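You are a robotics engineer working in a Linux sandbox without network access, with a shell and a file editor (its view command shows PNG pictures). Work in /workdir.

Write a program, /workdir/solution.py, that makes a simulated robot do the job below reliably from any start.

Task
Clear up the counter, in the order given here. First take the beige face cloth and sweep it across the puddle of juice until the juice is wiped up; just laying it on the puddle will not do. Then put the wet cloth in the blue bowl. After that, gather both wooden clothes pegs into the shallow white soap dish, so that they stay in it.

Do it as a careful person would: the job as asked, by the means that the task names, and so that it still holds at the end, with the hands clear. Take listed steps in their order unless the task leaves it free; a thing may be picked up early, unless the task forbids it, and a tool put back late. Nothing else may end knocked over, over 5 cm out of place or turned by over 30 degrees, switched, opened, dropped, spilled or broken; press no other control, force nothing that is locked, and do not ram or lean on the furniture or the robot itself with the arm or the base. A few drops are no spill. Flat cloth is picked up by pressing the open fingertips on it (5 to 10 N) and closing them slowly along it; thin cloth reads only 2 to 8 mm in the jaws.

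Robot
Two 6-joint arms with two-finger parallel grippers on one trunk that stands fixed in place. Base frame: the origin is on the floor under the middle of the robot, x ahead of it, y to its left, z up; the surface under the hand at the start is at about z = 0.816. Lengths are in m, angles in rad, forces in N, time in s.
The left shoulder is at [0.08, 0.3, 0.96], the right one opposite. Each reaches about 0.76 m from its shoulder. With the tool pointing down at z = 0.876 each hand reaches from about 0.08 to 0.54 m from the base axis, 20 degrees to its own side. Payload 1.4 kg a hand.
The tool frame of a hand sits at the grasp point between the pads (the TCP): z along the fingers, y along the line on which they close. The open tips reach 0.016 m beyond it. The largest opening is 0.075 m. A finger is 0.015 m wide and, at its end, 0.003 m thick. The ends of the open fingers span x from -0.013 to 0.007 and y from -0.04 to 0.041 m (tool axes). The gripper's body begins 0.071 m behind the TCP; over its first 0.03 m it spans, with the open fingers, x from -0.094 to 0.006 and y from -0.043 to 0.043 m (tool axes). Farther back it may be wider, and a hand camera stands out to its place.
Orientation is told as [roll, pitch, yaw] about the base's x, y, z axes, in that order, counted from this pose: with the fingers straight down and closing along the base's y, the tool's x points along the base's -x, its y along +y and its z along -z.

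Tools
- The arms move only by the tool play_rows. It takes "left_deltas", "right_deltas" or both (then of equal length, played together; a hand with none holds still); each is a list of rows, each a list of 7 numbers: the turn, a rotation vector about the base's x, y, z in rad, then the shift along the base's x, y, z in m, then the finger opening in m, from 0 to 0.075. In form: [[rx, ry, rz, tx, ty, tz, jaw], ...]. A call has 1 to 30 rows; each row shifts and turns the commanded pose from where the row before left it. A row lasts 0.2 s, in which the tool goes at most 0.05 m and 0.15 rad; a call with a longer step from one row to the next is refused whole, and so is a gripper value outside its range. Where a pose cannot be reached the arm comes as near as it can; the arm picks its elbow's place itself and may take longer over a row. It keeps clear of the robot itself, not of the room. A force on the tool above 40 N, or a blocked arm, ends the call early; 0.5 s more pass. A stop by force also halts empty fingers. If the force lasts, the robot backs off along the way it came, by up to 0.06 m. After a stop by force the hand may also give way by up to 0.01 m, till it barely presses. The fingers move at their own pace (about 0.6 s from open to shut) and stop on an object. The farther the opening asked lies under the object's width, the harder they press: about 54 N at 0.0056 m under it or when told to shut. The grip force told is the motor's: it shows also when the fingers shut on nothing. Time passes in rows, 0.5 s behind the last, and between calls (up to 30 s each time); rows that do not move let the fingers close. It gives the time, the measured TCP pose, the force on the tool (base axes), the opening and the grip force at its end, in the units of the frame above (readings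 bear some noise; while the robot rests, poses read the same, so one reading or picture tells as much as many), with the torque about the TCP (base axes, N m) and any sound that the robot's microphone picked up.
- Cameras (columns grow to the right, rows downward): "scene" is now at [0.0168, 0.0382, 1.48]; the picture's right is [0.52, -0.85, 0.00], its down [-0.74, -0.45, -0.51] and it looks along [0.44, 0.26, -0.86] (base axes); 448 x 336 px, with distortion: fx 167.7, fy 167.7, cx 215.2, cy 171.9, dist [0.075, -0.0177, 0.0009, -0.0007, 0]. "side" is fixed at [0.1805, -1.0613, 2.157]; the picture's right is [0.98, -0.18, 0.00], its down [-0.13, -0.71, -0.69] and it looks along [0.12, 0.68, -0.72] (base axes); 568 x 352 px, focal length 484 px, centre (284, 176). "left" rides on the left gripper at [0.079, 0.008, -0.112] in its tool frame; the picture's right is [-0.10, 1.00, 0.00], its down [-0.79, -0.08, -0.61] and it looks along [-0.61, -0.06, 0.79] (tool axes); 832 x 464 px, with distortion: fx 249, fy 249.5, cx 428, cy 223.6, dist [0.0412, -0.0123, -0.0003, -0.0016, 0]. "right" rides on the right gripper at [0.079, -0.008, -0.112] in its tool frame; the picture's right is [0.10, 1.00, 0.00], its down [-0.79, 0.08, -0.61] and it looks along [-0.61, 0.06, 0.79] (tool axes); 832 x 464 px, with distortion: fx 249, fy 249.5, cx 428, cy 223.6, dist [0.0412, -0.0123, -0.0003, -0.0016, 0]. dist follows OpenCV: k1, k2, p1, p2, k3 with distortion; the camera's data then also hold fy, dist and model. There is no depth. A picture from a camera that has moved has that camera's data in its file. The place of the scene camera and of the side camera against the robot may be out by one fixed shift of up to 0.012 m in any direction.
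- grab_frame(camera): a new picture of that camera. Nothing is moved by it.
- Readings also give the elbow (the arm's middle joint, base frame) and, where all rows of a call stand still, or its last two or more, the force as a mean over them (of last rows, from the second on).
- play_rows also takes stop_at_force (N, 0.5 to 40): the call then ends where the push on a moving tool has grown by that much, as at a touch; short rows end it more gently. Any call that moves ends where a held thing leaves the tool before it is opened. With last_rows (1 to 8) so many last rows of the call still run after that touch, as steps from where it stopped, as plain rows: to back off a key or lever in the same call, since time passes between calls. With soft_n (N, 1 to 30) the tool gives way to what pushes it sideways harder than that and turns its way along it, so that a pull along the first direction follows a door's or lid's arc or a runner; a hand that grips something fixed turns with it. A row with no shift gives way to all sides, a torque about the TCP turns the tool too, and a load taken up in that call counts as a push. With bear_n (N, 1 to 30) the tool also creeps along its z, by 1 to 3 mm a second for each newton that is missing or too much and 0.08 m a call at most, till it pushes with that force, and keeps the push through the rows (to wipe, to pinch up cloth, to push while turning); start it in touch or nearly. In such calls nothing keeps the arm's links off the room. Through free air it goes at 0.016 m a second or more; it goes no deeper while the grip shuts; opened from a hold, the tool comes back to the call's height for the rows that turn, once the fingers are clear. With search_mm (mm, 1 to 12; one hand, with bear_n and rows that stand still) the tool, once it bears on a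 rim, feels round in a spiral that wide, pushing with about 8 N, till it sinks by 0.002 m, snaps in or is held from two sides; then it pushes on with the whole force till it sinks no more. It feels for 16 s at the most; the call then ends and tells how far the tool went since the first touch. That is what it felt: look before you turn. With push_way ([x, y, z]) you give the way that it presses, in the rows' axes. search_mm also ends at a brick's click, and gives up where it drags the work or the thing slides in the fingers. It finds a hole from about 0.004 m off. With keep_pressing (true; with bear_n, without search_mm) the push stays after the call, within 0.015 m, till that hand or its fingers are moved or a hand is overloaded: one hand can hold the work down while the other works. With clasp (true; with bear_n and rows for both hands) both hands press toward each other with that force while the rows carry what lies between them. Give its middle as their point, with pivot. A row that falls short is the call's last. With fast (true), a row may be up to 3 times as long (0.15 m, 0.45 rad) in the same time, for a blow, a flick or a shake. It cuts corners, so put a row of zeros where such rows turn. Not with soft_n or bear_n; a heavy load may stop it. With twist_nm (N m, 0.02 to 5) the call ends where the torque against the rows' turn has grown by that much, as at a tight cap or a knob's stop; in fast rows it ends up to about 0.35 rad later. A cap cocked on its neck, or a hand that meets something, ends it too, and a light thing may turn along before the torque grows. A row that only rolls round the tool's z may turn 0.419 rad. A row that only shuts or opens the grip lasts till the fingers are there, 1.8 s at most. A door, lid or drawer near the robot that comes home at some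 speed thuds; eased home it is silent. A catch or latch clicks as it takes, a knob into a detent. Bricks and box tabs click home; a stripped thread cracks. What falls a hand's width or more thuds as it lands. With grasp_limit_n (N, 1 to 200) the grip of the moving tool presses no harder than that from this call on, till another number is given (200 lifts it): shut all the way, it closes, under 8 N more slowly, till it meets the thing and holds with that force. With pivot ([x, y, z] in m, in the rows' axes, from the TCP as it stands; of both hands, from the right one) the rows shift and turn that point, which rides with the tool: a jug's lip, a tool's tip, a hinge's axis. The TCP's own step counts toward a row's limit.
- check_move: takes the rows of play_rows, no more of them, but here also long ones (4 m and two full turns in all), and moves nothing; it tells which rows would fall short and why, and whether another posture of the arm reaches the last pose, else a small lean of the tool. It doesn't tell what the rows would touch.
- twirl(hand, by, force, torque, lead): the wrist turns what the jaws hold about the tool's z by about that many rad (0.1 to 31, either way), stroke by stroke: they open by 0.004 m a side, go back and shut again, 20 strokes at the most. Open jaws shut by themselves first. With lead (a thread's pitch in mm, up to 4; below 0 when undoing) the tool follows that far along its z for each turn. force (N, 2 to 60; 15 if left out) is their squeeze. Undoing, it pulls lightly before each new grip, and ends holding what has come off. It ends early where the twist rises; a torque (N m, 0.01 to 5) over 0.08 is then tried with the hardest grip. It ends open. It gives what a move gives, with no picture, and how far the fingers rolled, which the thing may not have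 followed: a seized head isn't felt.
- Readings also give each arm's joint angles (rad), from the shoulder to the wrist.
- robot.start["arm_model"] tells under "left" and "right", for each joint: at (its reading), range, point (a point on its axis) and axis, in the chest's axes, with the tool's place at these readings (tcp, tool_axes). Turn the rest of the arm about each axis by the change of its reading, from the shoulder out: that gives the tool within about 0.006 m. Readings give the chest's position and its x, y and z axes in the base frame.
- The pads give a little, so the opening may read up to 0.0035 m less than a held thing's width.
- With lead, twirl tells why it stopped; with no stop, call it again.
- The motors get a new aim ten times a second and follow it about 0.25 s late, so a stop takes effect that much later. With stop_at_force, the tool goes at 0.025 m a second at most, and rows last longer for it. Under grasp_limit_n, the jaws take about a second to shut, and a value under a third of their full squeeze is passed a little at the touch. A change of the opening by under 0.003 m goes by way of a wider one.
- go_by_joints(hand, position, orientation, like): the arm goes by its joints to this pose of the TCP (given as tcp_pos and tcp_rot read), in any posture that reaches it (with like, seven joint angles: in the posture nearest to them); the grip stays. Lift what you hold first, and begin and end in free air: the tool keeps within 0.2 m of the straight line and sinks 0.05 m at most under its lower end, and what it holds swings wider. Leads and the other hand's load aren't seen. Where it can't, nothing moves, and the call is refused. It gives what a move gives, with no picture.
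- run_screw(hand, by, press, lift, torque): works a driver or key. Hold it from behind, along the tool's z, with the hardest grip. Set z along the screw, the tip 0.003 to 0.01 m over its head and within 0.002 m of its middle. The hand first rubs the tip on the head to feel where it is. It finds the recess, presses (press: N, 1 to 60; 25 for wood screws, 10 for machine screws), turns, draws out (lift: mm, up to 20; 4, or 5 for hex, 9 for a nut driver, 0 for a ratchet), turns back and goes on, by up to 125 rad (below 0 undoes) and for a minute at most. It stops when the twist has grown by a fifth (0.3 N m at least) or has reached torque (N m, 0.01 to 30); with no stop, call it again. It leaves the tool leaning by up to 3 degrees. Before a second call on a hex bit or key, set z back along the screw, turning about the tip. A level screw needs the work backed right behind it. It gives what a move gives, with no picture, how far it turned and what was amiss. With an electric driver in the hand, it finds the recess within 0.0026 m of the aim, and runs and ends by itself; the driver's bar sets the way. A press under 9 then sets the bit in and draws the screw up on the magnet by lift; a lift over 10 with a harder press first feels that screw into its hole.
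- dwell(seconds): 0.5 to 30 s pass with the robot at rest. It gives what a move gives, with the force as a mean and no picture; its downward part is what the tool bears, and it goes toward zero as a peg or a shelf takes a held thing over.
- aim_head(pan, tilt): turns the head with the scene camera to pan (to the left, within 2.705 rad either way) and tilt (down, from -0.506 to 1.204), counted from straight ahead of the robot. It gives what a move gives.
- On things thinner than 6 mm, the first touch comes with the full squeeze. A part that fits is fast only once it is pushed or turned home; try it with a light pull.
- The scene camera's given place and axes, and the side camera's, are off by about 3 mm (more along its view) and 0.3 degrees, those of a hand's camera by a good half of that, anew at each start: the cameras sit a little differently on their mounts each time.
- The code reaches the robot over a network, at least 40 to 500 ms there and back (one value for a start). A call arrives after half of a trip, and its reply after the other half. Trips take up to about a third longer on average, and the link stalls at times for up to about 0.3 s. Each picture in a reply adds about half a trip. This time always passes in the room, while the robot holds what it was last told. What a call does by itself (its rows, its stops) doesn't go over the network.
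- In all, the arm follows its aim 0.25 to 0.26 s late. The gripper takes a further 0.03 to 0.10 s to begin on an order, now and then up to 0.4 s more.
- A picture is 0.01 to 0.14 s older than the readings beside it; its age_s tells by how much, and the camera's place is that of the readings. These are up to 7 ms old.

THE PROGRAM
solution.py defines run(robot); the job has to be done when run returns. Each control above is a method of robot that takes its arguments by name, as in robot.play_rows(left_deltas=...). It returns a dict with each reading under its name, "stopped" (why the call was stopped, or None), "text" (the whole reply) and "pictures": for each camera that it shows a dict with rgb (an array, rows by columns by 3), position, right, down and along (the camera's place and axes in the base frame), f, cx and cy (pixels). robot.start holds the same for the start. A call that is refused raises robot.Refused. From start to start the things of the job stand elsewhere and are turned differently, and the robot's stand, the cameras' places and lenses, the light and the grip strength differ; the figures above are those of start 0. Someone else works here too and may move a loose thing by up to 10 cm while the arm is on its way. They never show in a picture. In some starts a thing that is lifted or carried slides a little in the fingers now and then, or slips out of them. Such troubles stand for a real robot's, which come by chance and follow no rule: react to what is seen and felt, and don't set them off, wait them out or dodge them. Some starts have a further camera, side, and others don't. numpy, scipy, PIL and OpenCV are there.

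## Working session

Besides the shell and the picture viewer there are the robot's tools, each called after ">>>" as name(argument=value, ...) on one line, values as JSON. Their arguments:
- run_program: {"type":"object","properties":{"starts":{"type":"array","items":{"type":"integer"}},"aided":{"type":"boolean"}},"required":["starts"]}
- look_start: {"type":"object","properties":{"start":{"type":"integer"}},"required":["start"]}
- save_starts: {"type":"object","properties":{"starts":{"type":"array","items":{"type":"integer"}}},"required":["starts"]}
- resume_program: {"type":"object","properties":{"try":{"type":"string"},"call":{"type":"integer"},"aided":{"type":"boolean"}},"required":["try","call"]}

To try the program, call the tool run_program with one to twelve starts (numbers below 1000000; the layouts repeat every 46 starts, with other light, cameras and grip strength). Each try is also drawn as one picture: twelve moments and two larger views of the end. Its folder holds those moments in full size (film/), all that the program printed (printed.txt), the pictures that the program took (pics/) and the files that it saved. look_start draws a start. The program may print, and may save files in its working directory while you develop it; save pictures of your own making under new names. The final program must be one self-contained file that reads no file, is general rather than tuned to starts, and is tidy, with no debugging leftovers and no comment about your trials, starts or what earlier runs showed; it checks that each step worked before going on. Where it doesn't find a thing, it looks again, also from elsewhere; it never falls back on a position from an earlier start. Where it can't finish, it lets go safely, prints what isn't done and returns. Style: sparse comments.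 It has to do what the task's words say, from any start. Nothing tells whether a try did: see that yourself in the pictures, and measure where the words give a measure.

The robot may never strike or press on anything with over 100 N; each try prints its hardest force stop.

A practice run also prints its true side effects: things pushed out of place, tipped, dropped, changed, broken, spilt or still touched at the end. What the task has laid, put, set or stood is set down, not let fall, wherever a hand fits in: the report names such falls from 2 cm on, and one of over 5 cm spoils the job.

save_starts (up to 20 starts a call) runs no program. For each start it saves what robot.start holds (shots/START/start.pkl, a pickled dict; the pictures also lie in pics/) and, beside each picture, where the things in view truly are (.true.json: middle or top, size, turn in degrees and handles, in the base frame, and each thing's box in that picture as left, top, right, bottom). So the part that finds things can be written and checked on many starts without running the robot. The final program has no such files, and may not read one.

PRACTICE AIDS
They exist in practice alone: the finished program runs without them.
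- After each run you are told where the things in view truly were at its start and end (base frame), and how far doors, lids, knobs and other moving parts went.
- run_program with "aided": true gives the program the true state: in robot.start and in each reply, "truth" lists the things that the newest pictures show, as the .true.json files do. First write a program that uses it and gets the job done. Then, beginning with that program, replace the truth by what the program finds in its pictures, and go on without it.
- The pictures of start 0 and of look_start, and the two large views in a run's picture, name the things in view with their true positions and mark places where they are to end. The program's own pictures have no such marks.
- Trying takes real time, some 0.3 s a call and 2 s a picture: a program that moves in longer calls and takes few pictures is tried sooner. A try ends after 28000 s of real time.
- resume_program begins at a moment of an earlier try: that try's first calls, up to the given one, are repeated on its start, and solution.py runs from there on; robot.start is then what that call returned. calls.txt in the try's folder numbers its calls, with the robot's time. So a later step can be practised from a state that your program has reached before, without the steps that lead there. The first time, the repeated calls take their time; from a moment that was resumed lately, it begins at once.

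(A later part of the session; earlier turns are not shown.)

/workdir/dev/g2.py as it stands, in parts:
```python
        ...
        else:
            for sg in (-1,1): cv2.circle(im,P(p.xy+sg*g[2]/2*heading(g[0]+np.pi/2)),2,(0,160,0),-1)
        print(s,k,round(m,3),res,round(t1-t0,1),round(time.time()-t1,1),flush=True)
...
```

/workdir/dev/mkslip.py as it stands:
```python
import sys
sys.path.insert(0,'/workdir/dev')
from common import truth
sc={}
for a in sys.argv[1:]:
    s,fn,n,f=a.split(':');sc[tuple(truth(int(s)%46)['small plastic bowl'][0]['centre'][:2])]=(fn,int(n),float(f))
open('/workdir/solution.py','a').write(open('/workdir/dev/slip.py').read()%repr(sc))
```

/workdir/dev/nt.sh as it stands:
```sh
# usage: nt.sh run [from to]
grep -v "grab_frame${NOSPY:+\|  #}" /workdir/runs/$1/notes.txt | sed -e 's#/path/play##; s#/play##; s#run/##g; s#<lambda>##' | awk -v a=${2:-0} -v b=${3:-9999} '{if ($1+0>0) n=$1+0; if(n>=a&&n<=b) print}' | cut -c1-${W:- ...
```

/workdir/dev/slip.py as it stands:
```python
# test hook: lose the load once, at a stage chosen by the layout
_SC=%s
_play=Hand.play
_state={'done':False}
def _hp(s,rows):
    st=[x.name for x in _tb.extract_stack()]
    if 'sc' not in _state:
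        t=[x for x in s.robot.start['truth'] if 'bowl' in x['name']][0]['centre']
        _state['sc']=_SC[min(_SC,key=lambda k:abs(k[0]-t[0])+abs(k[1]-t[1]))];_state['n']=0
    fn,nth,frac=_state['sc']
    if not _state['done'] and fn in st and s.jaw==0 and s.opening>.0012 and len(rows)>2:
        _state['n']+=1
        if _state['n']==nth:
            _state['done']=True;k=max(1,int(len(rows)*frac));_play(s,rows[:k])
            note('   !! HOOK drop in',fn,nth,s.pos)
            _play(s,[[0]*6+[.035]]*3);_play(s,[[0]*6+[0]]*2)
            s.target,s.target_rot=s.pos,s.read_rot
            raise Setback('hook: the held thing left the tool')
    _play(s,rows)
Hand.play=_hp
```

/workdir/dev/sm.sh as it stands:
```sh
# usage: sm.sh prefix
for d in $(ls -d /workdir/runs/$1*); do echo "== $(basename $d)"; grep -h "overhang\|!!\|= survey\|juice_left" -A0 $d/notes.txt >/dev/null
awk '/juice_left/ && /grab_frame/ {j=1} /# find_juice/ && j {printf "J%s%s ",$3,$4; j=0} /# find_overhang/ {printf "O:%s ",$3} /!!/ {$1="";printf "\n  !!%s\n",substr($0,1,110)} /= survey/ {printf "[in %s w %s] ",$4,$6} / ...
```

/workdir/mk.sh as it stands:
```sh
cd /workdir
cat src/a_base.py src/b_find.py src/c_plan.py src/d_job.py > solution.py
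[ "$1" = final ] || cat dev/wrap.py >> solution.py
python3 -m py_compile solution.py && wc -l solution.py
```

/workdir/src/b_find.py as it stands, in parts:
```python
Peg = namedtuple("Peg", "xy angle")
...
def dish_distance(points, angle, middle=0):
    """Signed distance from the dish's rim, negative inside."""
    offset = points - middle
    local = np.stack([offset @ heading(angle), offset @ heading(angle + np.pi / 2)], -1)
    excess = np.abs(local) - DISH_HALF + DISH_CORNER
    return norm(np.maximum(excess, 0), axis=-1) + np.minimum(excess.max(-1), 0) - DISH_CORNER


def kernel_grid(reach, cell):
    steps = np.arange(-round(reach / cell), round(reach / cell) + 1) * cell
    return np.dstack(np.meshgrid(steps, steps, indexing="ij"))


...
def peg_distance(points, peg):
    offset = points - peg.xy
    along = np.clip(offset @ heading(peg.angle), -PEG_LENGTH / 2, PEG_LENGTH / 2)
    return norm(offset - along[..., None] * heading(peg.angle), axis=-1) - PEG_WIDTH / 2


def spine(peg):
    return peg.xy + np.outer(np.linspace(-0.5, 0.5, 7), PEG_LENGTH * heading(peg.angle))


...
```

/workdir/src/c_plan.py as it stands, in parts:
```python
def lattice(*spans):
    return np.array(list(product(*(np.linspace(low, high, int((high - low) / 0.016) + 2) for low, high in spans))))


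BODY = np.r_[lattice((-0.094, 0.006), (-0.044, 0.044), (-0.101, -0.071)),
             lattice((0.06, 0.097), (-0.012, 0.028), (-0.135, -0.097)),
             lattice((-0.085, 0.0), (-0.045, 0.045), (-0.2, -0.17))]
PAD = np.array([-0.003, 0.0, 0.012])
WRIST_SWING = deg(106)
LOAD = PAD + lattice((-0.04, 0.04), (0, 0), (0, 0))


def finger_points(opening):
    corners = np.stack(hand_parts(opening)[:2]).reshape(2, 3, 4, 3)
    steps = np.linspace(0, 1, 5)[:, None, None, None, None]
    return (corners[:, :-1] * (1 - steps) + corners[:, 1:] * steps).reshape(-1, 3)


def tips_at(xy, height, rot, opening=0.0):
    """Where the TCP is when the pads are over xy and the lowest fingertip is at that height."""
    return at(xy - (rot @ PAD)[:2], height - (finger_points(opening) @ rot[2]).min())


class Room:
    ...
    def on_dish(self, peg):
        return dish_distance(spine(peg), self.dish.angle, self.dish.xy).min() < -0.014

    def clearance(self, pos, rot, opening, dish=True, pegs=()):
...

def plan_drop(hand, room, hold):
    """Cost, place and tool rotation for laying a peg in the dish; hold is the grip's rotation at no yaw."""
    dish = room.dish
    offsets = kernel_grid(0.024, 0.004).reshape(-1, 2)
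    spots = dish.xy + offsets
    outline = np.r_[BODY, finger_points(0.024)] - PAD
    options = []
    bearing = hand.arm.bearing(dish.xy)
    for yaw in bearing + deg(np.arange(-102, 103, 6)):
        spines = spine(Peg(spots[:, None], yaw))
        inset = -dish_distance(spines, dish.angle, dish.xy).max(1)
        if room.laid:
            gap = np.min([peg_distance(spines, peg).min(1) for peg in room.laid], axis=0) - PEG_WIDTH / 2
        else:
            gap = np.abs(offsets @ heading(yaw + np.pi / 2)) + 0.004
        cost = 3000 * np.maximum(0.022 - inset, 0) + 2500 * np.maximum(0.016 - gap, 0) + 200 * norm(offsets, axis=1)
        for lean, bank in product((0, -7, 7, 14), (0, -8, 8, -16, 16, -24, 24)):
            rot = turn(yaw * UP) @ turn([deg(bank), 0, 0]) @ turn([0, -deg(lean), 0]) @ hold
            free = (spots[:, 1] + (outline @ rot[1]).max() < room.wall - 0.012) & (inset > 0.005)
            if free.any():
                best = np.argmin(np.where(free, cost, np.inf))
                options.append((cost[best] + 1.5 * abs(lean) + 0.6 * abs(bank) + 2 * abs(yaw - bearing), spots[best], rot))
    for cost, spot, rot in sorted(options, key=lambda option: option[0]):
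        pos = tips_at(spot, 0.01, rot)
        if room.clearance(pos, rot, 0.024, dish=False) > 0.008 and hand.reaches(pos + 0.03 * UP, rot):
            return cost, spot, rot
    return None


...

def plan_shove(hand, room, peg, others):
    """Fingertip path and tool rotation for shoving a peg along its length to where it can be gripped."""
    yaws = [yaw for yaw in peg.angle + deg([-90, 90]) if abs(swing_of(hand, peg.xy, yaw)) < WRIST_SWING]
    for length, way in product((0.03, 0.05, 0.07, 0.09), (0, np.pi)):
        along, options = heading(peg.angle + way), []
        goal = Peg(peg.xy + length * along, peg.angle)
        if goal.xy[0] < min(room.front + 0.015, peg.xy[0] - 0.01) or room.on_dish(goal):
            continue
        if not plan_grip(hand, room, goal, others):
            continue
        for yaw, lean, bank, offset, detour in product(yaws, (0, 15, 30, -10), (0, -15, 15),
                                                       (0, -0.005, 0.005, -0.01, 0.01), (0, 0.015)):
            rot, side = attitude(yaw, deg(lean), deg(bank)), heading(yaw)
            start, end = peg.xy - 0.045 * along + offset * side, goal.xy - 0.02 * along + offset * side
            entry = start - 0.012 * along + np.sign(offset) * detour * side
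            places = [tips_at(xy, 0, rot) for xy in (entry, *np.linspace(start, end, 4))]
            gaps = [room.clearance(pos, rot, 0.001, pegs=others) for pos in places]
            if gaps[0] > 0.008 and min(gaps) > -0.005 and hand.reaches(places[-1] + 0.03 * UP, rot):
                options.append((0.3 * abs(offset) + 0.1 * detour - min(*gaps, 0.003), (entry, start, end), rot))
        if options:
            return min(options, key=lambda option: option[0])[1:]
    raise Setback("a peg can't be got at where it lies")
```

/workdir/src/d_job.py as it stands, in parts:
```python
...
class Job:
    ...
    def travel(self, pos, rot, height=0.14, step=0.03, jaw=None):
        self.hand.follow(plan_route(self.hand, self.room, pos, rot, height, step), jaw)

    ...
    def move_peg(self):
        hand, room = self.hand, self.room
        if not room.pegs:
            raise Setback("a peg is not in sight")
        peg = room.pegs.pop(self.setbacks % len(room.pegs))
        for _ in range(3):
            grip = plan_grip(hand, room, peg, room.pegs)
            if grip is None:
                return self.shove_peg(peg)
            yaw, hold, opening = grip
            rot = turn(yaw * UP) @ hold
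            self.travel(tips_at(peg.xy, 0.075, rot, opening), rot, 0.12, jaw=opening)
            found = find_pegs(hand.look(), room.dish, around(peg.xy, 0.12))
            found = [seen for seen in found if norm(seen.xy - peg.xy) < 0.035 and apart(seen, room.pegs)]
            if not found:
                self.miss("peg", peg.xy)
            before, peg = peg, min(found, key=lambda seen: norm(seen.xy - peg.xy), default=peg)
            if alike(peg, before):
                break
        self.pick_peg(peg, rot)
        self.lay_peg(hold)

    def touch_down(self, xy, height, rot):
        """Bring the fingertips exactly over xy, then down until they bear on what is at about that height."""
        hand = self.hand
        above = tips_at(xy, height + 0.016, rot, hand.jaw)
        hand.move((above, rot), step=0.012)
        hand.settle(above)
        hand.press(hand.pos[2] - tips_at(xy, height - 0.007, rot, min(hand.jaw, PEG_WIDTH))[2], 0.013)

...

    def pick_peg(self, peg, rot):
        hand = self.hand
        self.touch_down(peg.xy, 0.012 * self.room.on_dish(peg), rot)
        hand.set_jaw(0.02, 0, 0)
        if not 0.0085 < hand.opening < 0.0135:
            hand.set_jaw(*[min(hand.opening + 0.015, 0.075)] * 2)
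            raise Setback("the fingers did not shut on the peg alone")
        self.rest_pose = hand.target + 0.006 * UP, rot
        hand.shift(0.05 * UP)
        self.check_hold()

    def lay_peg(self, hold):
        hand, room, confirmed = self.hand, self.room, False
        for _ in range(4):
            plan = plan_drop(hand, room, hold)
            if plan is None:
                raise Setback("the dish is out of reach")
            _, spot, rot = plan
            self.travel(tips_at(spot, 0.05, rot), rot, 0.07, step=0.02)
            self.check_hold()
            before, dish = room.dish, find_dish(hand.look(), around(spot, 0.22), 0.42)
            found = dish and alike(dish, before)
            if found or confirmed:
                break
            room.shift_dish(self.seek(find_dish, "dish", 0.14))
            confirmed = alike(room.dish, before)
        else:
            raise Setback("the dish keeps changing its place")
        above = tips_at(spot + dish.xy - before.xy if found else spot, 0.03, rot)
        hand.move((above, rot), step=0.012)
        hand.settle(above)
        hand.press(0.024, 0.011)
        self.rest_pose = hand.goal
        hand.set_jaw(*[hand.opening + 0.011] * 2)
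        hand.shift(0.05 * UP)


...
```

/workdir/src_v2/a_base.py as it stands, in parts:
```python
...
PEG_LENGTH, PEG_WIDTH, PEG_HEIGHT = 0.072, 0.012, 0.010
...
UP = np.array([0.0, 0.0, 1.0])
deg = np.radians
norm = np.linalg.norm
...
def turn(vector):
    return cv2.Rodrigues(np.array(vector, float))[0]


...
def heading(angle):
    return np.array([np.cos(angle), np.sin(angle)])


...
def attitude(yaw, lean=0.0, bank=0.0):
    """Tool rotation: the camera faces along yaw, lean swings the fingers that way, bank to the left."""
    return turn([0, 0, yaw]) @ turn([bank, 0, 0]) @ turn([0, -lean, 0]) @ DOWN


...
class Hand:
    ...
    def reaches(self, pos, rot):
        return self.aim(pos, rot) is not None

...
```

View /workdir/dev/a.png

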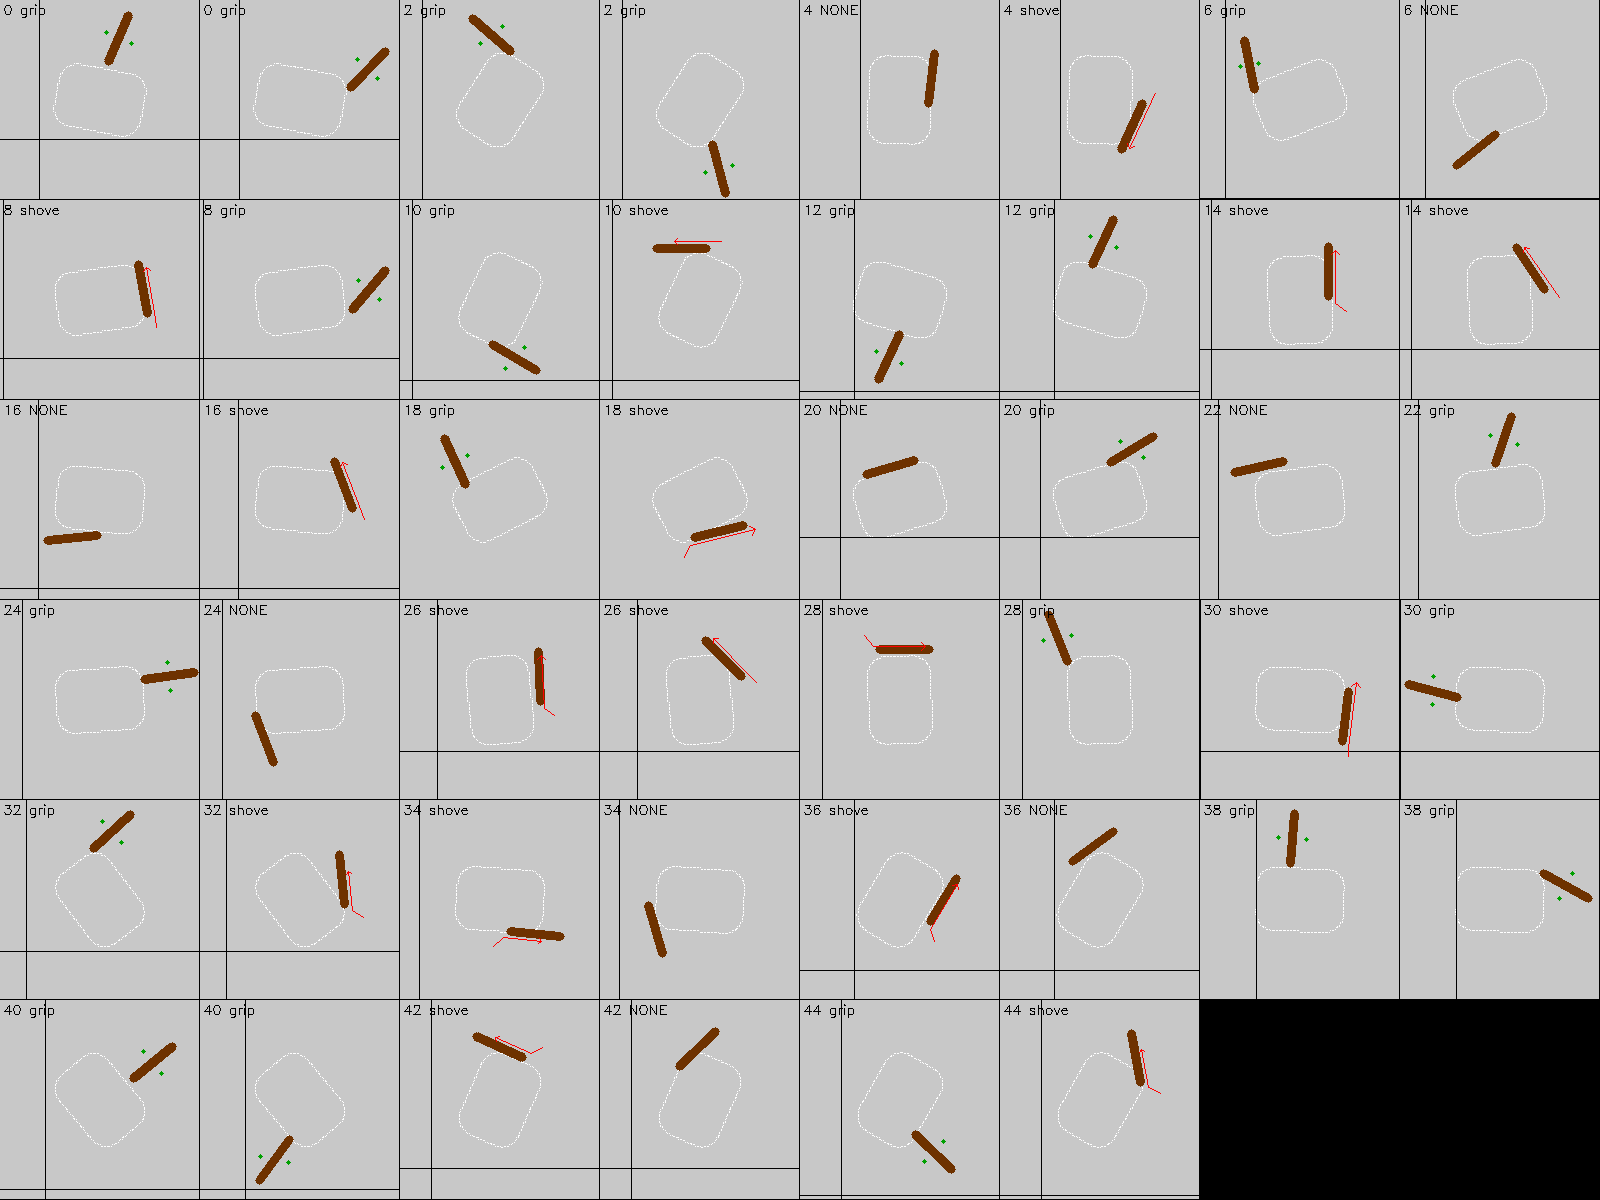

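```bash
cd /workdir && python3 - <<'EOF'
import re
p='src/c_plan.py';s=open(p).read()
a=s.index('def plan_drop');b=s.index('def plan_shove')
new='''def plan_drop(hand, room, hold, slide):
    """Cost, place of the pads and tool rotation for laying a held peg in the dish."""
    dish = room.dish
    offsets = kernel_grid(0.024, 0.004).reshape(-1, 2)
    outline = np.r_[BODY, finger_points(0.024)] - PAD
    options = []
    bearing = hand.arm.bearing(dish.xy)
    for yaw in bearing + deg(np.arange(-102, 103, 6)):
        spines = spine(Peg(dish.xy + offsets[:, None], yaw))
        spots = dish.xy + offsets + slide * heading(yaw)
        inset = -dish_distance(spines, dish.angle, dish.xy).max(1)
        if room.laid:
            gap = np.min([peg_distance(spines, peg).min(1) for peg in room.laid], axis=0) - PEG_WIDTH / 2
        else:
            gap = np.abs(offsets @ heading(yaw + np.pi / 2)) + 0.004
        cost = 3000 * np.maximum(0.022 - inset, 0) + 2500 * np.maximum(0.016 - gap, 0) + 200 * norm(offsets, axis=1)
        for lean, bank in product((0, -7, 7, 14), (0, -8, 8, -16, 16, -24, 24)):
            rot = turn(yaw * UP) @ turn([deg(bank), 0, 0]) @ turn([0, -deg(lean), 0]) @ hold
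            free = (spots[:, 1] + (outline @ rot[1]).max() < room.wall - 0.012) & (inset > 0.005)
            if free.any():
                best = np.argmin(np.where(free, cost, np.inf))
                effort = 1.5 * abs(lean) + 0.6 * abs(bank) + 2 * abs(yaw - bearing)
                options.append((cost[best] + effort, spots[best], rot))
    for cost, spot, rot in sorted(options, key=lambda option: option[0]):
        pos = tips_at(spot, 0.01, rot)
        if room.clearance(pos, rot, 0.024, dish=False) > 0.008 and hand.reaches(pos + 0.03 * UP, rot):
            return cost, spot, rot
    return None


def swing_of(hand, xy, yaw):
    return (yaw - hand.arm.bearing(xy) + np.pi) % (2 * np.pi) - np.pi


def plan_grip(hand, room, peg, others):
    """A grip on the peg with which it can then be laid in the dish, or None."""
    stances = [(twist, 0) for twist in (0, -12, 12, -24, 24)] + [(0, slide) for slide in (-0.012, 0.012, -0.024, 0.024)]
    options = []
    for flip, (twist, slide), lean, bank, opening in product((0, 180), stances, (0, 10, 20, 30, -10),
                                                             (0, -8, 8, -16, 16, -24, 24), (0.04, 0.026)):
        yaw = peg.angle + deg(flip + twist)
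        swing = abs(swing_of(hand, peg.xy, yaw))
        cost = 1.2 * (abs(twist) + abs(bank)) + 0.3 * abs(lean) + 3 * swing + 1500 * abs(slide) + 1000 * (0.04 - opening)
        if swing < WRIST_SWING:
            options.append((cost, yaw, lean, bank, slide, opening))
    drops, best = {}, (np.inf, None)
    for cost, yaw, lean, bank, slide, opening in sorted(options):
        if cost >= best[0]:
            break
        hold, key = attitude(0, deg(lean), deg(bank)), (lean, bank, slide)
        rot = turn(yaw * UP) @ hold
        pos = tips_at(peg.xy + slide * heading(yaw), 0, rot, opening)
        gap = room.clearance(pos, rot, opening, not room.on_dish(peg), others + room.laid)
        if gap > 0.006 and hand.reaches(pos + 0.03 * UP, rot):
            if key not in drops:
                drops[key] = plan_drop(hand, room, hold, slide)
            if drops[key] and cost + drops[key][0] < best[0]:
                best = cost + drops[key][0], Grip(yaw, hold, slide, opening)
    return best[1]


'''
s=s[:a]+new+s[b:]
s=s.replace('''LOAD = PAD + lattice((-0.04, 0.04), (0, 0), (0, 0))
''','''LOAD = PAD + lattice((-0.04, 0.04), (0, 0), (0, 0))

# hold is the tool's rotation at no yaw, slide the pads' distance from the peg's middle
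Grip = namedtuple("Grip", "yaw hold slide opening")
''')
open(p,'w').write(s)
p='src/d_job.py';s=open(p).read()
s=s.replace('''            yaw, hold, opening = grip
            rot = turn(yaw * UP) @ hold
            self.travel(tips_at(peg.xy, 0.075, rot, opening), rot, 0.12, jaw=opening)
''','''            rot, slide = turn(grip.yaw * UP) @ grip.hold, grip.slide * heading(grip.yaw)
            self.travel(tips_at(peg.xy + slide, 0.075, rot, grip.opening), rot, 0.12, jaw=grip.opening)
''')
s=s.replace('''        self.pick_peg(peg, rot)
        self.lay_peg(hold)
''','''        self.pick_peg(peg.xy + slide, 0.012 * room.on_dish(peg), rot)
        self.lay_peg(grip)
''')
s=s.replace('''    def pick_peg(self, peg, rot):
        hand = self.hand
        self.touch_down(peg.xy, 0.012 * self.room.on_dish(peg), rot)
''','''    def pick_peg(self, xy, height, rot):
        hand = self.hand
        self.touch_down(xy, height, rot)
''')
s=s.replace("def lay_peg(self, hold):","def lay_peg(self, grip):").replace("plan = plan_drop(hand, room, hold)","plan = plan_drop(hand, room, grip.hold, grip.slide)")
open(p,'w').write(s)
EOF
sh mk.sh; cd dev; sed -i 's/P(p.xy+sg\*g\[2\]\/2\*heading/P(p.xy+g.slide*heading(g.yaw)+sg*g.opening\/2*heading/' g2.py; timeout 570 python3 g2.py | awk '{print $4,$5,$6}' | tr '\n' ';'
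```

```text
1200 solution.py
grip 0.6 0.0;grip 0.8 0.0;grip 0.7 0.0;grip 1.1 0.0;NONE 0.5 9.0;shove 0.6 1.4;grip 1.4 0.0;grip 1.0 0.0;shove 0.9 3.7;grip 0.6 0.0;grip 0.7 0.0;grip 1.3 0.0;grip 1.7 0.0;grip 1.1 0.0;shove 0.6 1.8;shove 0.8 1.7;NONE 0.8 9.0;shove 0.8 3.6;grip 0.4 0.0;shove 1.2 4.4;NONE 1.4 12.2;grip 0.8 0.0;NONE 1.8 11.8;grip 0.3 0.0;grip 1.4 0.0;grip 0.6 0.0;shove 0.6 1.9;shove 0.9 1.5;shove 1.3 4.4;grip 0.5 0.0;shove 0.7 2.3;grip 0.5 0.0;grip 0.2 0.0;grip 0.4 0.0;grip 0.6 0.0;grip 0.7 0.0;shove 0.6 1.1;NONE 0.9 8.2;grip 0.7 0.0;grip 0.7 0.0;grip 0.2 0.0;grip 3.7 0.0;shove 0.8 0.9;grip 1.1 0.0;grip 0.7 0.0;grip 0.7 0.0;
```

View /workdir/dev/a.png

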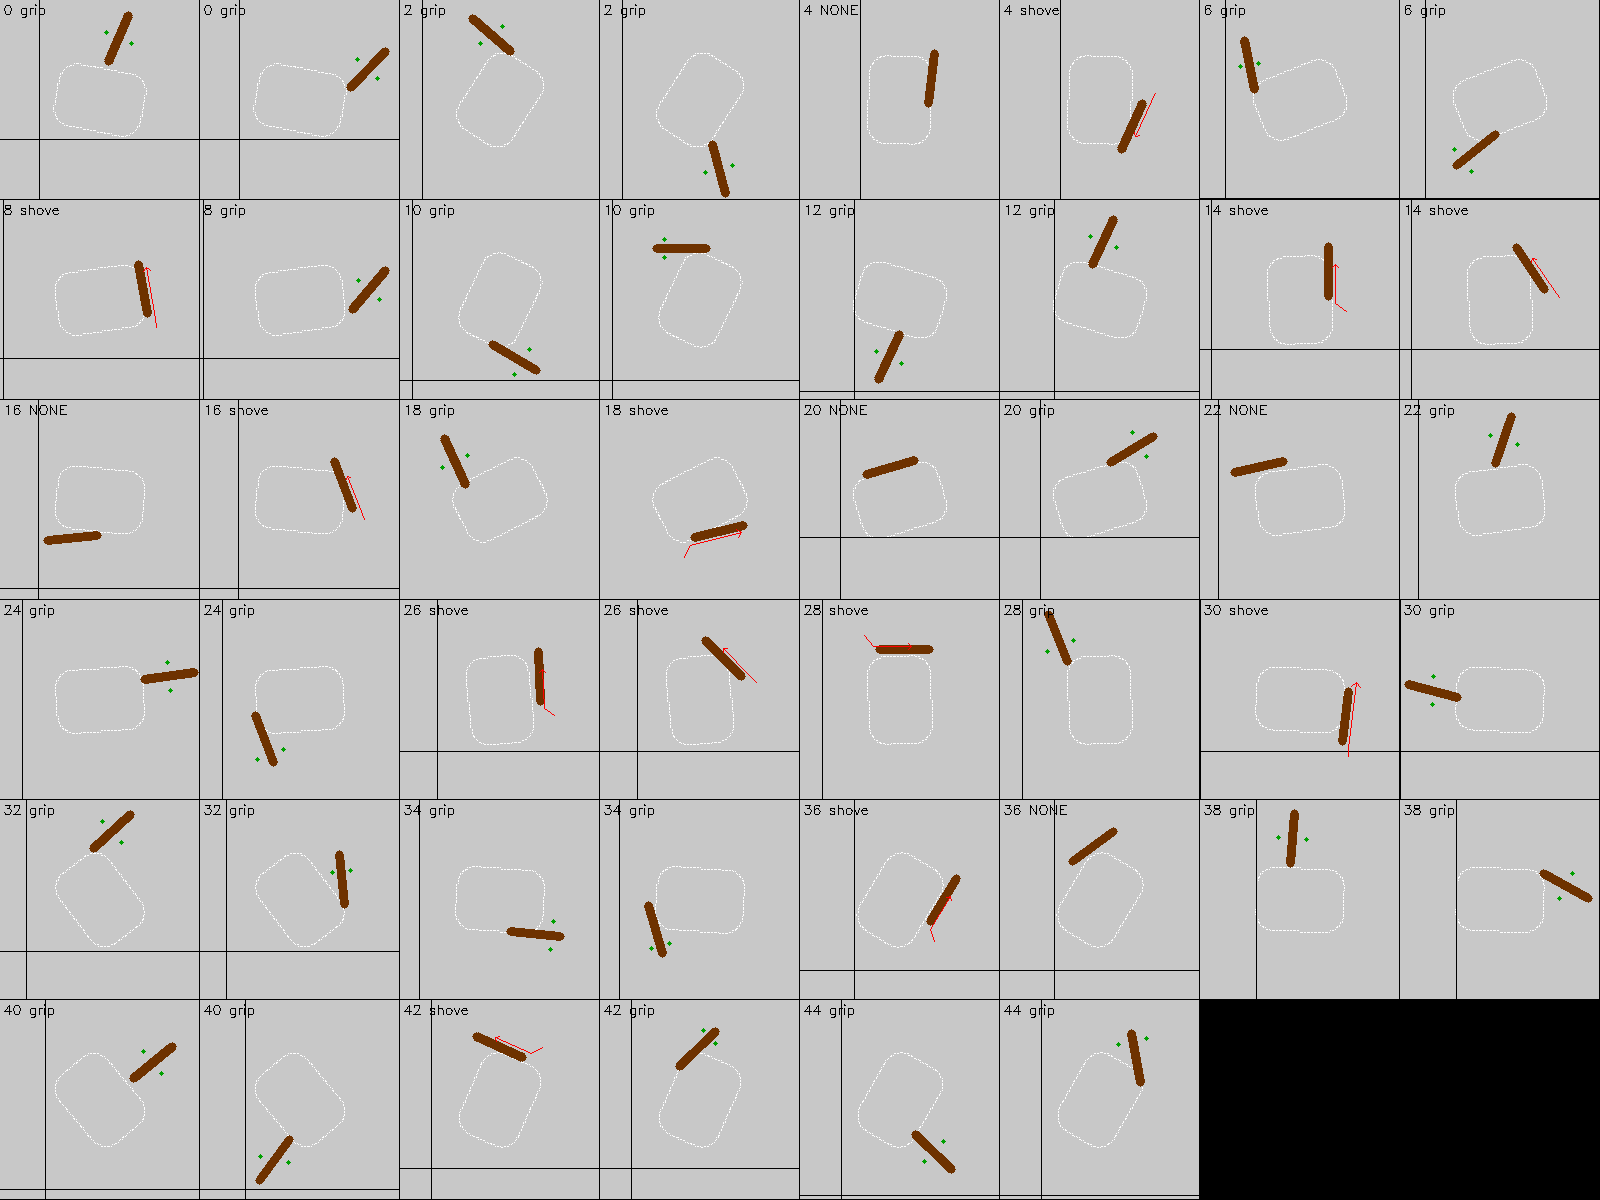

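```bash
cd /workdir && grep -H HOOK runs/018_*/notes.txt | cut -c1-150; sh mk.sh; python3 dev/mkslip.py 76:juice_left:1:0.9 75:lay_peg:1:0.5 77:lay_peg:1:0.95 80:sweep:9:0.5; tail -22 solution.py | head -3
```

```text
runs/018_start50/notes.txt:   !! HOOK drop in pinch 2 [0.6303 0.282  0.9825]
runs/018_start74/notes.txt:   !! HOOK drop in sweep 1 [0.6336 0.3213 1.0501]
runs/018_start75/notes.txt:   !! HOOK drop in sweep 3 [0.5551 0.2393 0.8493]
runs/018_start76/notes.txt:   !! HOOK drop in juice_left 1 [0.4727 0.4255 1.0611]
runs/018_start77/notes.txt:   !! HOOK drop in dip 2 [0.4749 0.2639 1.1238]
runs/018_start80/notes.txt:   !! HOOK drop in dip 2 [0.4578 0.0849 1.1288]
runs/018_start82/notes.txt:   !! HOOK drop in lay_peg 1 [0.4424 0.2493 0.8887]
runs/018_start88/notes.txt:   !! HOOK drop in lay_peg 1 [0.475  0.3501 0.8895]
runs/018_start90/notes.txt:   !! HOOK drop in pick_peg 1 [0.4625 0.3081 0.853 ]
1200 solution.py
    finally:
        _pk.dump(_LOG,open('log.pkl','wb'));open('notes.txt','w').write('\n'.join(_TXT)+'\n')
# test hook: lose the load once, at a stage chosen by the layout
```

```bash
cd /workdir && sh mk.sh; python3 dev/mkslip.py 76:juice_left:1:0.9 75:sweep:3:0.5 77:dip:2:0.5 80:dip:2:0.5 82:lay_peg:1:0.7 88:lay_peg:1:0.85; grep -n "_SC=" solution.py
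```

```text
1200 solution.py
1202:_SC={(0.484, 0.054): ('juice_left', 1, 0.9), (0.529, -0.053): ('sweep', 3, 0.5), (0.509, 0.035): ('dip', 2, 0.5), (0.487, -0.036): ('dip', 2, 0.5), (0.543, 0.017): ('lay_peg', 1, 0.7), (0.499, -0.098): ('lay_peg', 1, 0.85)}
```

>>> run_program(starts=[75,76,77,80,82,88], aided=true)

```text
start 75: the program ran to its end; ended at 262 s after 112 calls; force stops 0; side effects: none; picture: runs/019_start75/film.png
truly, at the start (base frame, m): face cloth middle [0.765, 0.328, 0.82]; small plastic bowl middle [0.529, -0.053, 0.852], turned -150.0 degrees; clothes peg middle [0.397, 0.27, 0.821], turned 87.0 degrees; soap dish middle [0.44, 0.408, 0.828], turned -39.0 degrees; clothes peg middle [0.446, 0.176, 0.821], turned -94.0 degrees; top towel drawer middle [0.593, 0.244, 0.657], slid to 0.0 (shut 0.0, open 0.4); nail brush middle [0.73, 0.13, 0.833], turned -5.0 degrees; sponge middle [0.73, 0.02, 0.832]; left cupboard door middle [0.409, -0.241, 0.443], turned to 0.0 degrees (shut 0.0, open 95.0)
truly, at the end (base frame, m): face cloth middle [0.527, -0.051, 0.851]; small plastic bowl middle [0.529, -0.053, 0.852], turned -150.0 degrees; clothes peg middle [0.442, 0.402, 0.83], turned 153.0 degrees; soap dish middle [0.443, 0.413, 0.828], turned -39.0 degrees; clothes peg middle [0.451, 0.436, 0.83], turned -32.0 degrees; left cupboard door middle [0.409, -0.241, 0.443], turned to 0.0 degrees (shut 0.0, open 95.0)
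truly, parts that move: top towel drawer slides from 0 (shut) to 400 (open) mm: 0 at the start, 0 to 0 on the way, 0 at the end; left cupboard door turns from 0 (shut) to 95 (open) degrees: 0 at the start, 0 to 0 on the way, 0 at the end; shower gel bottle flip lid turns from 0 (shut) to 150 (open) degrees: -0 at the start, -0 to -0 on the way, -0 at the end; conditioner bottle flip lid turns from 0 (shut) to 150 (open) degrees: -0 at the start, -0 to -0 on the way, -0 at the end; cream cleaner flip lid turns from 0 (shut) to 150 (open) degrees: -0 at the start, -0 to -0 on the way, -0 at the end; second towel drawer slides from 0 (shut) to 400 (open) mm: 0 at the start, 0 to 0 on the way, 0 at the end; spray bottle trigger turns from 0 (shut) to 20 (open) degrees: -0 at the start, -0 to -0 on the way, -0 at the end
[call 22] Setback: hook: the held thing left the tool

start 76: the program ran to its end; ended at 276 s after 117 calls; force stops 0; side effects: none; picture: runs/019_start76/film.png
truly, at the start (base frame, m): face cloth middle [0.765, 0.378, 0.82]; small plastic bowl middle [0.484, 0.054, 0.852], turned 92.0 degrees; clothes peg middle [0.454, 0.314, 0.821], turned -171.0 degrees; soap dish middle [0.449, 0.436, 0.828], turned 87.0 degrees; clothes peg middle [0.482, 0.199, 0.821], turned 100.0 degrees; top towel drawer middle [0.593, 0.294, 0.657], slid to 0.0 (shut 0.0, open 0.4); nail brush middle [0.73, 0.18, 0.833], turned -5.0 degrees; sponge middle [0.73, 0.07, 0.832]
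truly, at the end (base frame, m): face cloth middle [0.479, 0.065, 0.858]; small plastic bowl middle [0.484, 0.054, 0.852], turned 92.0 degrees; clothes peg middle [0.431, 0.443, 0.83], turned -107.0 degrees; soap dish middle [0.444, 0.437, 0.828], turned 87.0 degrees; clothes peg middle [0.459, 0.436, 0.83], turned -109.0 degrees; nail brush middle [0.73, 0.18, 0.833], turned -5.0 degrees; sponge middle [0.73, 0.07, 0.832]
truly, parts that move: top towel drawer slides from 0 (shut) to 400 (open) mm: 0 at the start, 0 to 0 on the way, 0 at the end; shower gel bottle flip lid turns from 0 (shut) to 150 (open) degrees: -0 at the start, -0 to -0 on the way, -0 at the end; conditioner bottle flip lid turns from 0 (shut) to 150 (open) degrees: -0 at the start, -0 to -0 on the way, -0 at the end; cream cleaner flip lid turns from 0 (shut) to 150 (open) degrees: -0 at the start, -0 to -0 on the way, -0 at the end; second towel drawer slides from 0 (shut) to 400 (open) mm: 0 at the start, 0 to 0 on the way, 0 at the end
[call 25] Setback: hook: the held thing left the tool
[call 35] Setback: the cloth is not seen where it was

start 77: the program ran to its end; ended at 258 s after 106 calls; force stops 0; side effects: none; picture: runs/019_start77/film.png
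truly, at the start (base frame, m): face cloth middle [0.765, 0.378, 0.82]; small plastic bowl middle [0.509, 0.035, 0.852], turned -3.0 degrees; clothes peg middle [0.387, 0.355, 0.821], turned 95.0 degrees; soap dish middle [0.573, 0.427, 0.828], turned 106.0 degrees; clothes peg middle [0.498, 0.157, 0.821], turned 162.0 degrees; top towel drawer middle [0.593, 0.294, 0.657], slid to 0.0 (shut 0.0, open 0.4); nail brush middle [0.73, 0.18, 0.833], turned -5.0 degrees; sponge middle [0.73, 0.07, 0.832]
truly, at the end (base frame, m): face cloth middle [0.495, 0.049, 0.856]; small plastic bowl middle [0.509, 0.035, 0.852], turned -3.0 degrees; clothes peg middle [0.595, 0.422, 0.831], turned 89.0 degrees; soap dish middle [0.573, 0.427, 0.828], turned 106.0 degrees; clothes peg middle [0.562, 0.425, 0.83], turned -95.0 degrees; nail brush middle [0.73, 0.18, 0.833], turned -5.0 degrees; sponge middle [0.73, 0.07, 0.832]
truly, parts that move: top towel drawer slides from 0 (shut) to 400 (open) mm: 0 at the start, 0 to 0 on the way, 0 at the end; shower gel bottle flip lid turns from 0 (shut) to 150 (open) degrees: -0 at the start, -0 to -0 on the way, -0 at the end; cream cleaner flip lid turns from 0 (shut) to 150 (open) degrees: -0 at the start, -0 to -0 on the way, -0 at the end; conditioner bottle flip lid turns from 0 (shut) to 150 (open) degrees: -0 at the start, -0 to -0 on the way, -0 at the end; second towel drawer slides from 0 (shut) to 400 (open) mm: 0 at the start, 0 to 0 on the way, 0 at the end; spray bottle trigger turns from 0 (shut) to 20 (open) degrees: -0 at the start, -0 to -0 on the way, -0 at the end
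[call 28] Setback: hook: the held thing left the tool

start 80: the program ran to its end; ended at 239 s after 104 calls; force stops 0; side effects: none; picture: runs/019_start80/film.png
truly, at the start (base frame, m): face cloth middle [0.765, 0.328, 0.82]; small plastic bowl middle [0.487, -0.036, 0.852], turned 52.0 degrees; clothes peg middle [0.527, 0.322, 0.821], turned -10.0 degrees; soap dish middle [0.553, 0.413, 0.828], turned -94.0 degrees; clothes peg middle [0.423, 0.283, 0.821], turned 11.0 degrees; top towel drawer middle [0.593, 0.244, 0.657], slid to 0.0 (shut 0.0, open 0.4); nail brush middle [0.73, 0.13, 0.833], turned -5.0 degrees; sponge middle [0.73, 0.02, 0.832]; left cupboard door middle [0.409, -0.241, 0.443], turned to 0.0 degrees (shut 0.0, open 95.0)
truly, at the end (base frame, m): face cloth middle [0.481, -0.026, 0.853]; small plastic bowl middle [0.487, -0.036, 0.852], turned 52.0 degrees; clothes peg middle [0.58, 0.41, 0.829], turned 84.0 degrees; soap dish middle [0.556, 0.412, 0.828], turned -93.0 degrees; clothes peg middle [0.545, 0.421, 0.83], turned -88.0 degrees; nail brush middle [0.73, 0.13, 0.833], turned -5.0 degrees; left cupboard door middle [0.409, -0.241, 0.443], turned to 0.0 degrees (shut 0.0, open 95.0)
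truly, parts that move: top towel drawer slides from 0 (shut) to 400 (open) mm: 0 at the start, 0 to 0 on the way, 0 at the end; left cupboard door turns from 0 (shut) to 95 (open) degrees: 0 at the start, 0 to 0 on the way, 0 at the end; shower gel bottle flip lid turns from 0 (shut) to 150 (open) degrees: -0 at the start, -0 to -0 on the way, -0 at the end; second towel drawer slides from 0 (shut) to 400 (open) mm: 0 at the start, 0 to 0 on the way, 0 at the end; conditioner bottle flip lid turns from 0 (shut) to 150 (open) degrees: -0 at the start, -0 to -0 on the way, -0 at the end; cream cleaner flip lid turns from 0 (shut) to 150 (open) degrees: -0 at the start, -0 to -0 on the way, -0 at the end; spray bottle trigger turns from 0 (shut) to 20 (open) degrees: -0 at the start, -0 to -0 on the way, -0 at the end
[call 29] Setback: hook: the held thing left the tool

start 82: the program ran to its end; ended at 227 s after 110 calls; force stops 0; side effects: none; picture: runs/019_start82/film.png
truly, at the start (base frame, m): face cloth middle [0.765, 0.328, 0.82]; small plastic bowl middle [0.543, 0.017, 0.852], turned -167.0 degrees; clothes peg middle [0.428, 0.322, 0.821], turned -174.0 degrees; soap dish middle [0.475, 0.463, 0.828], turned -31.0 degrees; clothes peg middle [0.439, 0.195, 0.821], turned 66.0 degrees; top towel drawer middle [0.593, 0.244, 0.657], slid to 0.0 (shut 0.0, open 0.4); nail brush middle [0.73, 0.13, 0.833], turned -5.0 degrees; sponge middle [0.73, 0.02, 0.832]; left cupboard door middle [0.409, -0.241, 0.443], turned to 0.0 degrees (shut 0.0, open 95.0)
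truly, at the end (base frame, m): face cloth middle [0.55, 0.03, 0.852]; small plastic bowl middle [0.543, 0.017, 0.852], turned -167.0 degrees; clothes peg middle [0.475, 0.451, 0.83], turned 159.0 degrees; soap dish middle [0.475, 0.462, 0.828], turned -31.0 degrees; clothes peg middle [0.475, 0.483, 0.83], turned -21.0 degrees; nail brush middle [0.73, 0.13, 0.833], turned -5.0 degrees; left cupboard door middle [0.409, -0.241, 0.443], turned to 0.0 degrees (shut 0.0, open 95.0)
truly, parts that move: top towel drawer slides from 0 (shut) to 400 (open) mm: 0 at the start, 0 to 0 on the way, 0 at the end; left cupboard door turns from 0 (shut) to 95 (open) degrees: 0 at the start, 0 to 0 on the way, 0 at the end; shower gel bottle flip lid turns from 0 (shut) to 150 (open) degrees: -0 at the start, -0 to -0 on the way, -0 at the end; conditioner bottle flip lid turns from 0 (shut) to 150 (open) degrees: -0 at the start, -0 to -0 on the way, -0 at the end; cream cleaner flip lid turns from 0 (shut) to 150 (open) degrees: -0 at the start, -0 to -0 on the way, -0 at the end; second towel drawer slides from 0 (shut) to 400 (open) mm: 0 at the start, 0 to 0 on the way, 0 at the end; spray bottle trigger turns from 0 (shut) to 20 (open) degrees: -0 at the start, -0 to -0 on the way, -0 at the end
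[call 55] Setback: hook: the held thing left the tool

start 88: the program ran to its end; ended at 217 s after 111 calls; force stops 0; side effects: none; picture: runs/019_start88/film.png
truly, at the start (base frame, m): face cloth middle [0.765, 0.278, 0.82]; small plastic bowl middle [0.499, -0.098, 0.852], turned -133.0 degrees; clothes peg middle [0.453, 0.222, 0.821], turned -77.0 degrees; soap dish middle [0.473, 0.38, 0.828], turned -24.0 degrees; clothes peg middle [0.46, 0.06, 0.821], turned 31.0 degrees; top towel drawer middle [0.593, 0.194, 0.657], slid to 0.0 (shut 0.0, open 0.4); nail brush middle [0.73, 0.08, 0.833], turned -5.0 degrees; sponge middle [0.73, -0.03, 0.832]; left cupboard door middle [0.409, -0.291, 0.443], turned to 0.0 degrees (shut 0.0, open 95.0)
truly, at the end (base frame, m): face cloth middle [0.496, -0.097, 0.848]; small plastic bowl middle [0.499, -0.098, 0.852], turned -133.0 degrees; clothes peg middle [0.484, 0.404, 0.829], turned -23.0 degrees; soap dish middle [0.474, 0.383, 0.828], turned -24.0 degrees; clothes peg middle [0.47, 0.377, 0.83], turned -32.0 degrees; sponge middle [0.73, -0.03, 0.832]; nail brush middle [0.73, 0.08, 0.833], turned -5.0 degrees; left cupboard door middle [0.409, -0.291, 0.443], turned to 0.0 degrees (shut 0.0, open 95.0)
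truly, parts that move: top towel drawer slides from 0 (shut) to 400 (open) mm: 0 at the start, 0 to 0 on the way, 0 at the end; left cupboard door turns from 0 (shut) to 95 (open) degrees: 0 at the start, 0 to 0 on the way, 0 at the end; shower gel bottle flip lid turns from 0 (shut) to 150 (open) degrees: -0 at the start, -0 to -0 on the way, -0 at the end; conditioner bottle flip lid turns from 0 (shut) to 150 (open) degrees: -0 at the start, -0 to -0 on the way, -0 at the end; cream cleaner flip lid turns from 0 (shut) to 150 (open) degrees: -0 at the start, -0 to -0 on the way, -0 at the end; second towel drawer slides from 0 (shut) to 400 (open) mm: 0 at the start, 0 to 0 on the way, 0 at the end
[call 50] Setback: hook: the held thing left the tool
```

```bash
cd /workdir && sh dev/sm.sh 019; NOSPY=1 W=170 sh dev/nt.sh 019_start80 50 110 | grep -v "look_from\|travel"
```

```text
== 019_start75
[in 0 w False] P0.0038/50.1 
  !! HOOK drop in sweep 3 [0.5506 0.2389 0.8468]

  !! Setback: hook: the held thing left the tool
[in 0 w False] P0.0122/45.6 J(0,1.0) O:None [in 1.0 w True] [in 1.0 w True] [in 1.0 w True] 
== 019_start76
[in 0 w False] P0.0036/59.5 
  !! HOOK drop in juice_left 1 [0.4714 0.4261 1.0608]

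  !! Setback: hook: the held thing left the tool
[in 0 w True] 
  !! Setback: the cloth is not seen where it was
[in 0 w True] P0.0105/56.2 J(58,0.9) J(0,0.75) J(0,0.91) O:None [in 1.0 w True] [in 1.0 w True] [in 1.0 w True] 
== 019_start77
[in 0 w False] P0.0038/39.5 J(0,0.98) 
  !! HOOK drop in dip 2 [0.4745 0.2636 1.1235]

  !! Setback: hook: the held thing left the tool
[in 0 w False] P0.0097/49.4 J(0,0.93) O:None [in 1.0 w True] [in 1.0 w True] [in 1.0 w True] 
== 019_start80
[in 0 w False] P0.0052/10.1 J(0,0.99) 
  !! HOOK drop in dip 2 [0.4553 0.1978 1.1259]

  !! Setback: hook: the held thing left the tool
[in 0 w True] P0.0112/53.9 J(0,0.87) O:None [in 1.0 w True] [in 1.0 w True] [in 1.0 w True] 
== 019_start82
[in 0 w False] P0.0039/59.0 J(103,1.0) J(0,1.0) O:None [in 1.0 w True] 
  !! HOOK drop in lay_peg 1 [0.454 0.3687 0.8877]

  !! Setback: hook: the held thing left the tool
[in 1.0 w True] [in 1.0 w True] [in 1.0 w True] 
== 019_start88
[in 0 w False] P0.0044/51.7 J(0,0.99) O:None [in 1.0 w True] 
  !! HOOK drop in lay_peg 1 [0.4693 0.3306 0.8848]

  !! Setback: hook: the held thing left the tool
[in 1.0 w True] [in 1.0 w True] [in 1.0 w True] 
51 133.2 move/follow/_hp [0.4796, -0.0012, 0.9628] [ -1. -25. -37.] F [3.5, -2.7, 0.3] jaw 0.0104 48.1 
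53 136.5 move/follow/_hp [0.4835, -0.0098, 0.8828] [ -2. -18. -37.] F [-10.3, 8.0, -0.7] jaw 0.0104 48.6 
55 138.4 stow/set_jaw/_hp [0.4831, -0.0099, 0.8829] [ -2. -18. -37.] F [-0.2, 0.9, 1.8] jaw 0.0356 0.1 
56 141.0 move/follow/_hp [0.4797, -0.01, 0.9809] [ -2. -28. -38.] F [6.5, -4.6, 2.5] jaw 0.0356 0.1 
   = survey in_bowl 1.0 wiped True dish [0.548, 0.414, 1.536, 0.756] bowl [0.486, -0.032, 0.064, 0.532] loose [[0.524, 0.326, 2.978], [0.422, 0.288, -2.948]] laid []
64 159.6 move/follow/_hp [0.4245, 0.2843, 0.8542] [-1. 14. 11.] F [-6.9, 0.8, -0.3] jaw 0.0397 0.0 
65 160.5 settle/shift/_hp [0.427, 0.2833, 0.8514] [-1. 13. 11.] F [3.8, 1.3, 1.4] jaw 0.0397 0.0 
66 162.2 press/shift/_hp [0.4289, 0.2835, 0.8365] [-1. 13. 11.] F [6.1, 0.9, 7.6] jaw 0.0398 0.1 
67 163.9 pick_peg/set_jaw/_hp [0.429, 0.2834, 0.8365] [-2. 13. 11.] F [5.4, 0.0, 7.0] jaw 0.0111 54.1 
68 165.9 pick_peg/shift/_hp [0.4236, 0.2826, 0.8634] [-1. 15. 11.] F [-0.8, 0.9, -2.3] jaw 0.0111 53.8 
71 173.9 move/follow/_hp [0.5416, 0.4151, 0.8681] [ -3.   7. -89.] F [-12.4, -2.0, -0.8] jaw 0.0111 54.1 
72 174.8 settle/shift/_hp [0.5424, 0.417, 0.8653] [ -3.   8. -89.] F [-3.2, -0.4, 1.4] jaw 0.0111 53.5 
73 176.6 press/shift/_hp [0.5426, 0.417, 0.8438] [ -2.   8. -89.] F [0.1, -1.1, 0.2] jaw 0.0111 54.2 
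74 177.6 press/shift/_hp [0.5429, 0.417, 0.8386] [ -2.   8. -89.] F [9.5, -1.2, 3.0] jaw 0.0111 53.7 
75 178.5 press/shift/_hp [0.5428, 0.4173, 0.838] [ -2.   8. -89.] F [7.9, -0.6, 6.3] jaw 0.0111 53.9 
76 179.8 lay_peg/set_jaw/_hp [0.5429, 0.4174, 0.836] [ -2.   8. -89.] F [3.3, -0.4, 3.6] jaw 0.0219 0.0 
77 181.7 lay_peg/shift/_hp [0.5371, 0.4179, 0.8634] [ -5.   7. -89.] F [-8.2, -1.0, -2.8] jaw 0.0219 0.0 
   = survey in_bowl 1.0 wiped True dish [0.548, 0.414, 1.536, 0.772] bowl [0.478, -0.024, 0.071, 0.544] loose [[0.525, 0.322, 2.966]] laid [[0.538, 0.421, 1.576]]
85 203.9 move/follow/_hp [0.5245, 0.3234, 0.8558] [ -2. -18.  -9.] F [1.2, 0.4, 3.0] jaw 0.0261 0.0 
86 204.8 settle/shift/_hp [0.5218, 0.3258, 0.8489] [ -2. -18.  -9.] F [1.9, -0.3, 2.1] jaw 0.0261 0.1 
87 206.3 press/shift/_hp [0.521, 0.3259, 0.8299] [ -2. -18.  -9.] F [2.8, -0.2, 4.7] jaw 0.0261 0.0 
88 208.1 pick_peg/set_jaw/_hp [0.5216, 0.325, 0.8294] [ -3. -18.  -9.] F [2.1, -0.4, 4.2] jaw 0.011 53.9 
89 209.9 pick_peg/shift/_hp [0.5168, 0.3251, 0.8603] [ -3. -16.  -9.] F [-5.4, -1.5, -2.6] jaw 0.011 54.3 
92 217.0 move/follow/_hp [0.5746, 0.4013, 0.8702] [ -6. -17.  86.] F [0.4, 0.9, 2.0] jaw 0.011 54.1 
93 217.9 settle/shift/_hp [0.5703, 0.4021, 0.8575] [ -5. -17.  86.] F [2.3, -0.2, 0.3] jaw 0.011 53.9 
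94 218.8 settle/shift/_hp [0.572, 0.4036, 0.8644] [ -5. -17.  87.] F [-5.2, -1.8, -0.7] jaw 0.011 54.2 
95 220.5 press/shift/_hp [0.5745, 0.404, 0.8459] [ -6. -17.  87.] F [-2.0, -0.2, 2.2] jaw 0.011 54.0 
96 221.4 press/shift/_hp [0.5743, 0.4044, 0.8403] [ -6. -17.  87.] F [-8.5, -1.3, 0.5] jaw 0.011 53.7 
97 222.3 press/shift/_hp [0.5745, 0.4043, 0.8399] [ -6. -17.  87.] F [8.1, 0.6, 6.4] jaw 0.011 54.0 
98 224.1 lay_peg/set_jaw/_hp [0.5749, 0.4056, 0.8376] [ -6. -18.  87.] F [-1.0, -0.8, 2.0] jaw 0.0223 0.0 
99 226.0 lay_peg/shift/_hp [0.5707, 0.4048, 0.8691] [ -4. -17.  87.] F [-3.1, -0.8, -2.3] jaw 0.0223 0.2 
   = survey in_bowl 1.0 wiped True dish [0.548, 0.412, 1.466, 0.731] bowl [0.478, -0.026, 0.071, 0.546] loose [] laid [[0.54, 0.419, 1.608], [0.573, 0.409, 1.478]]
```

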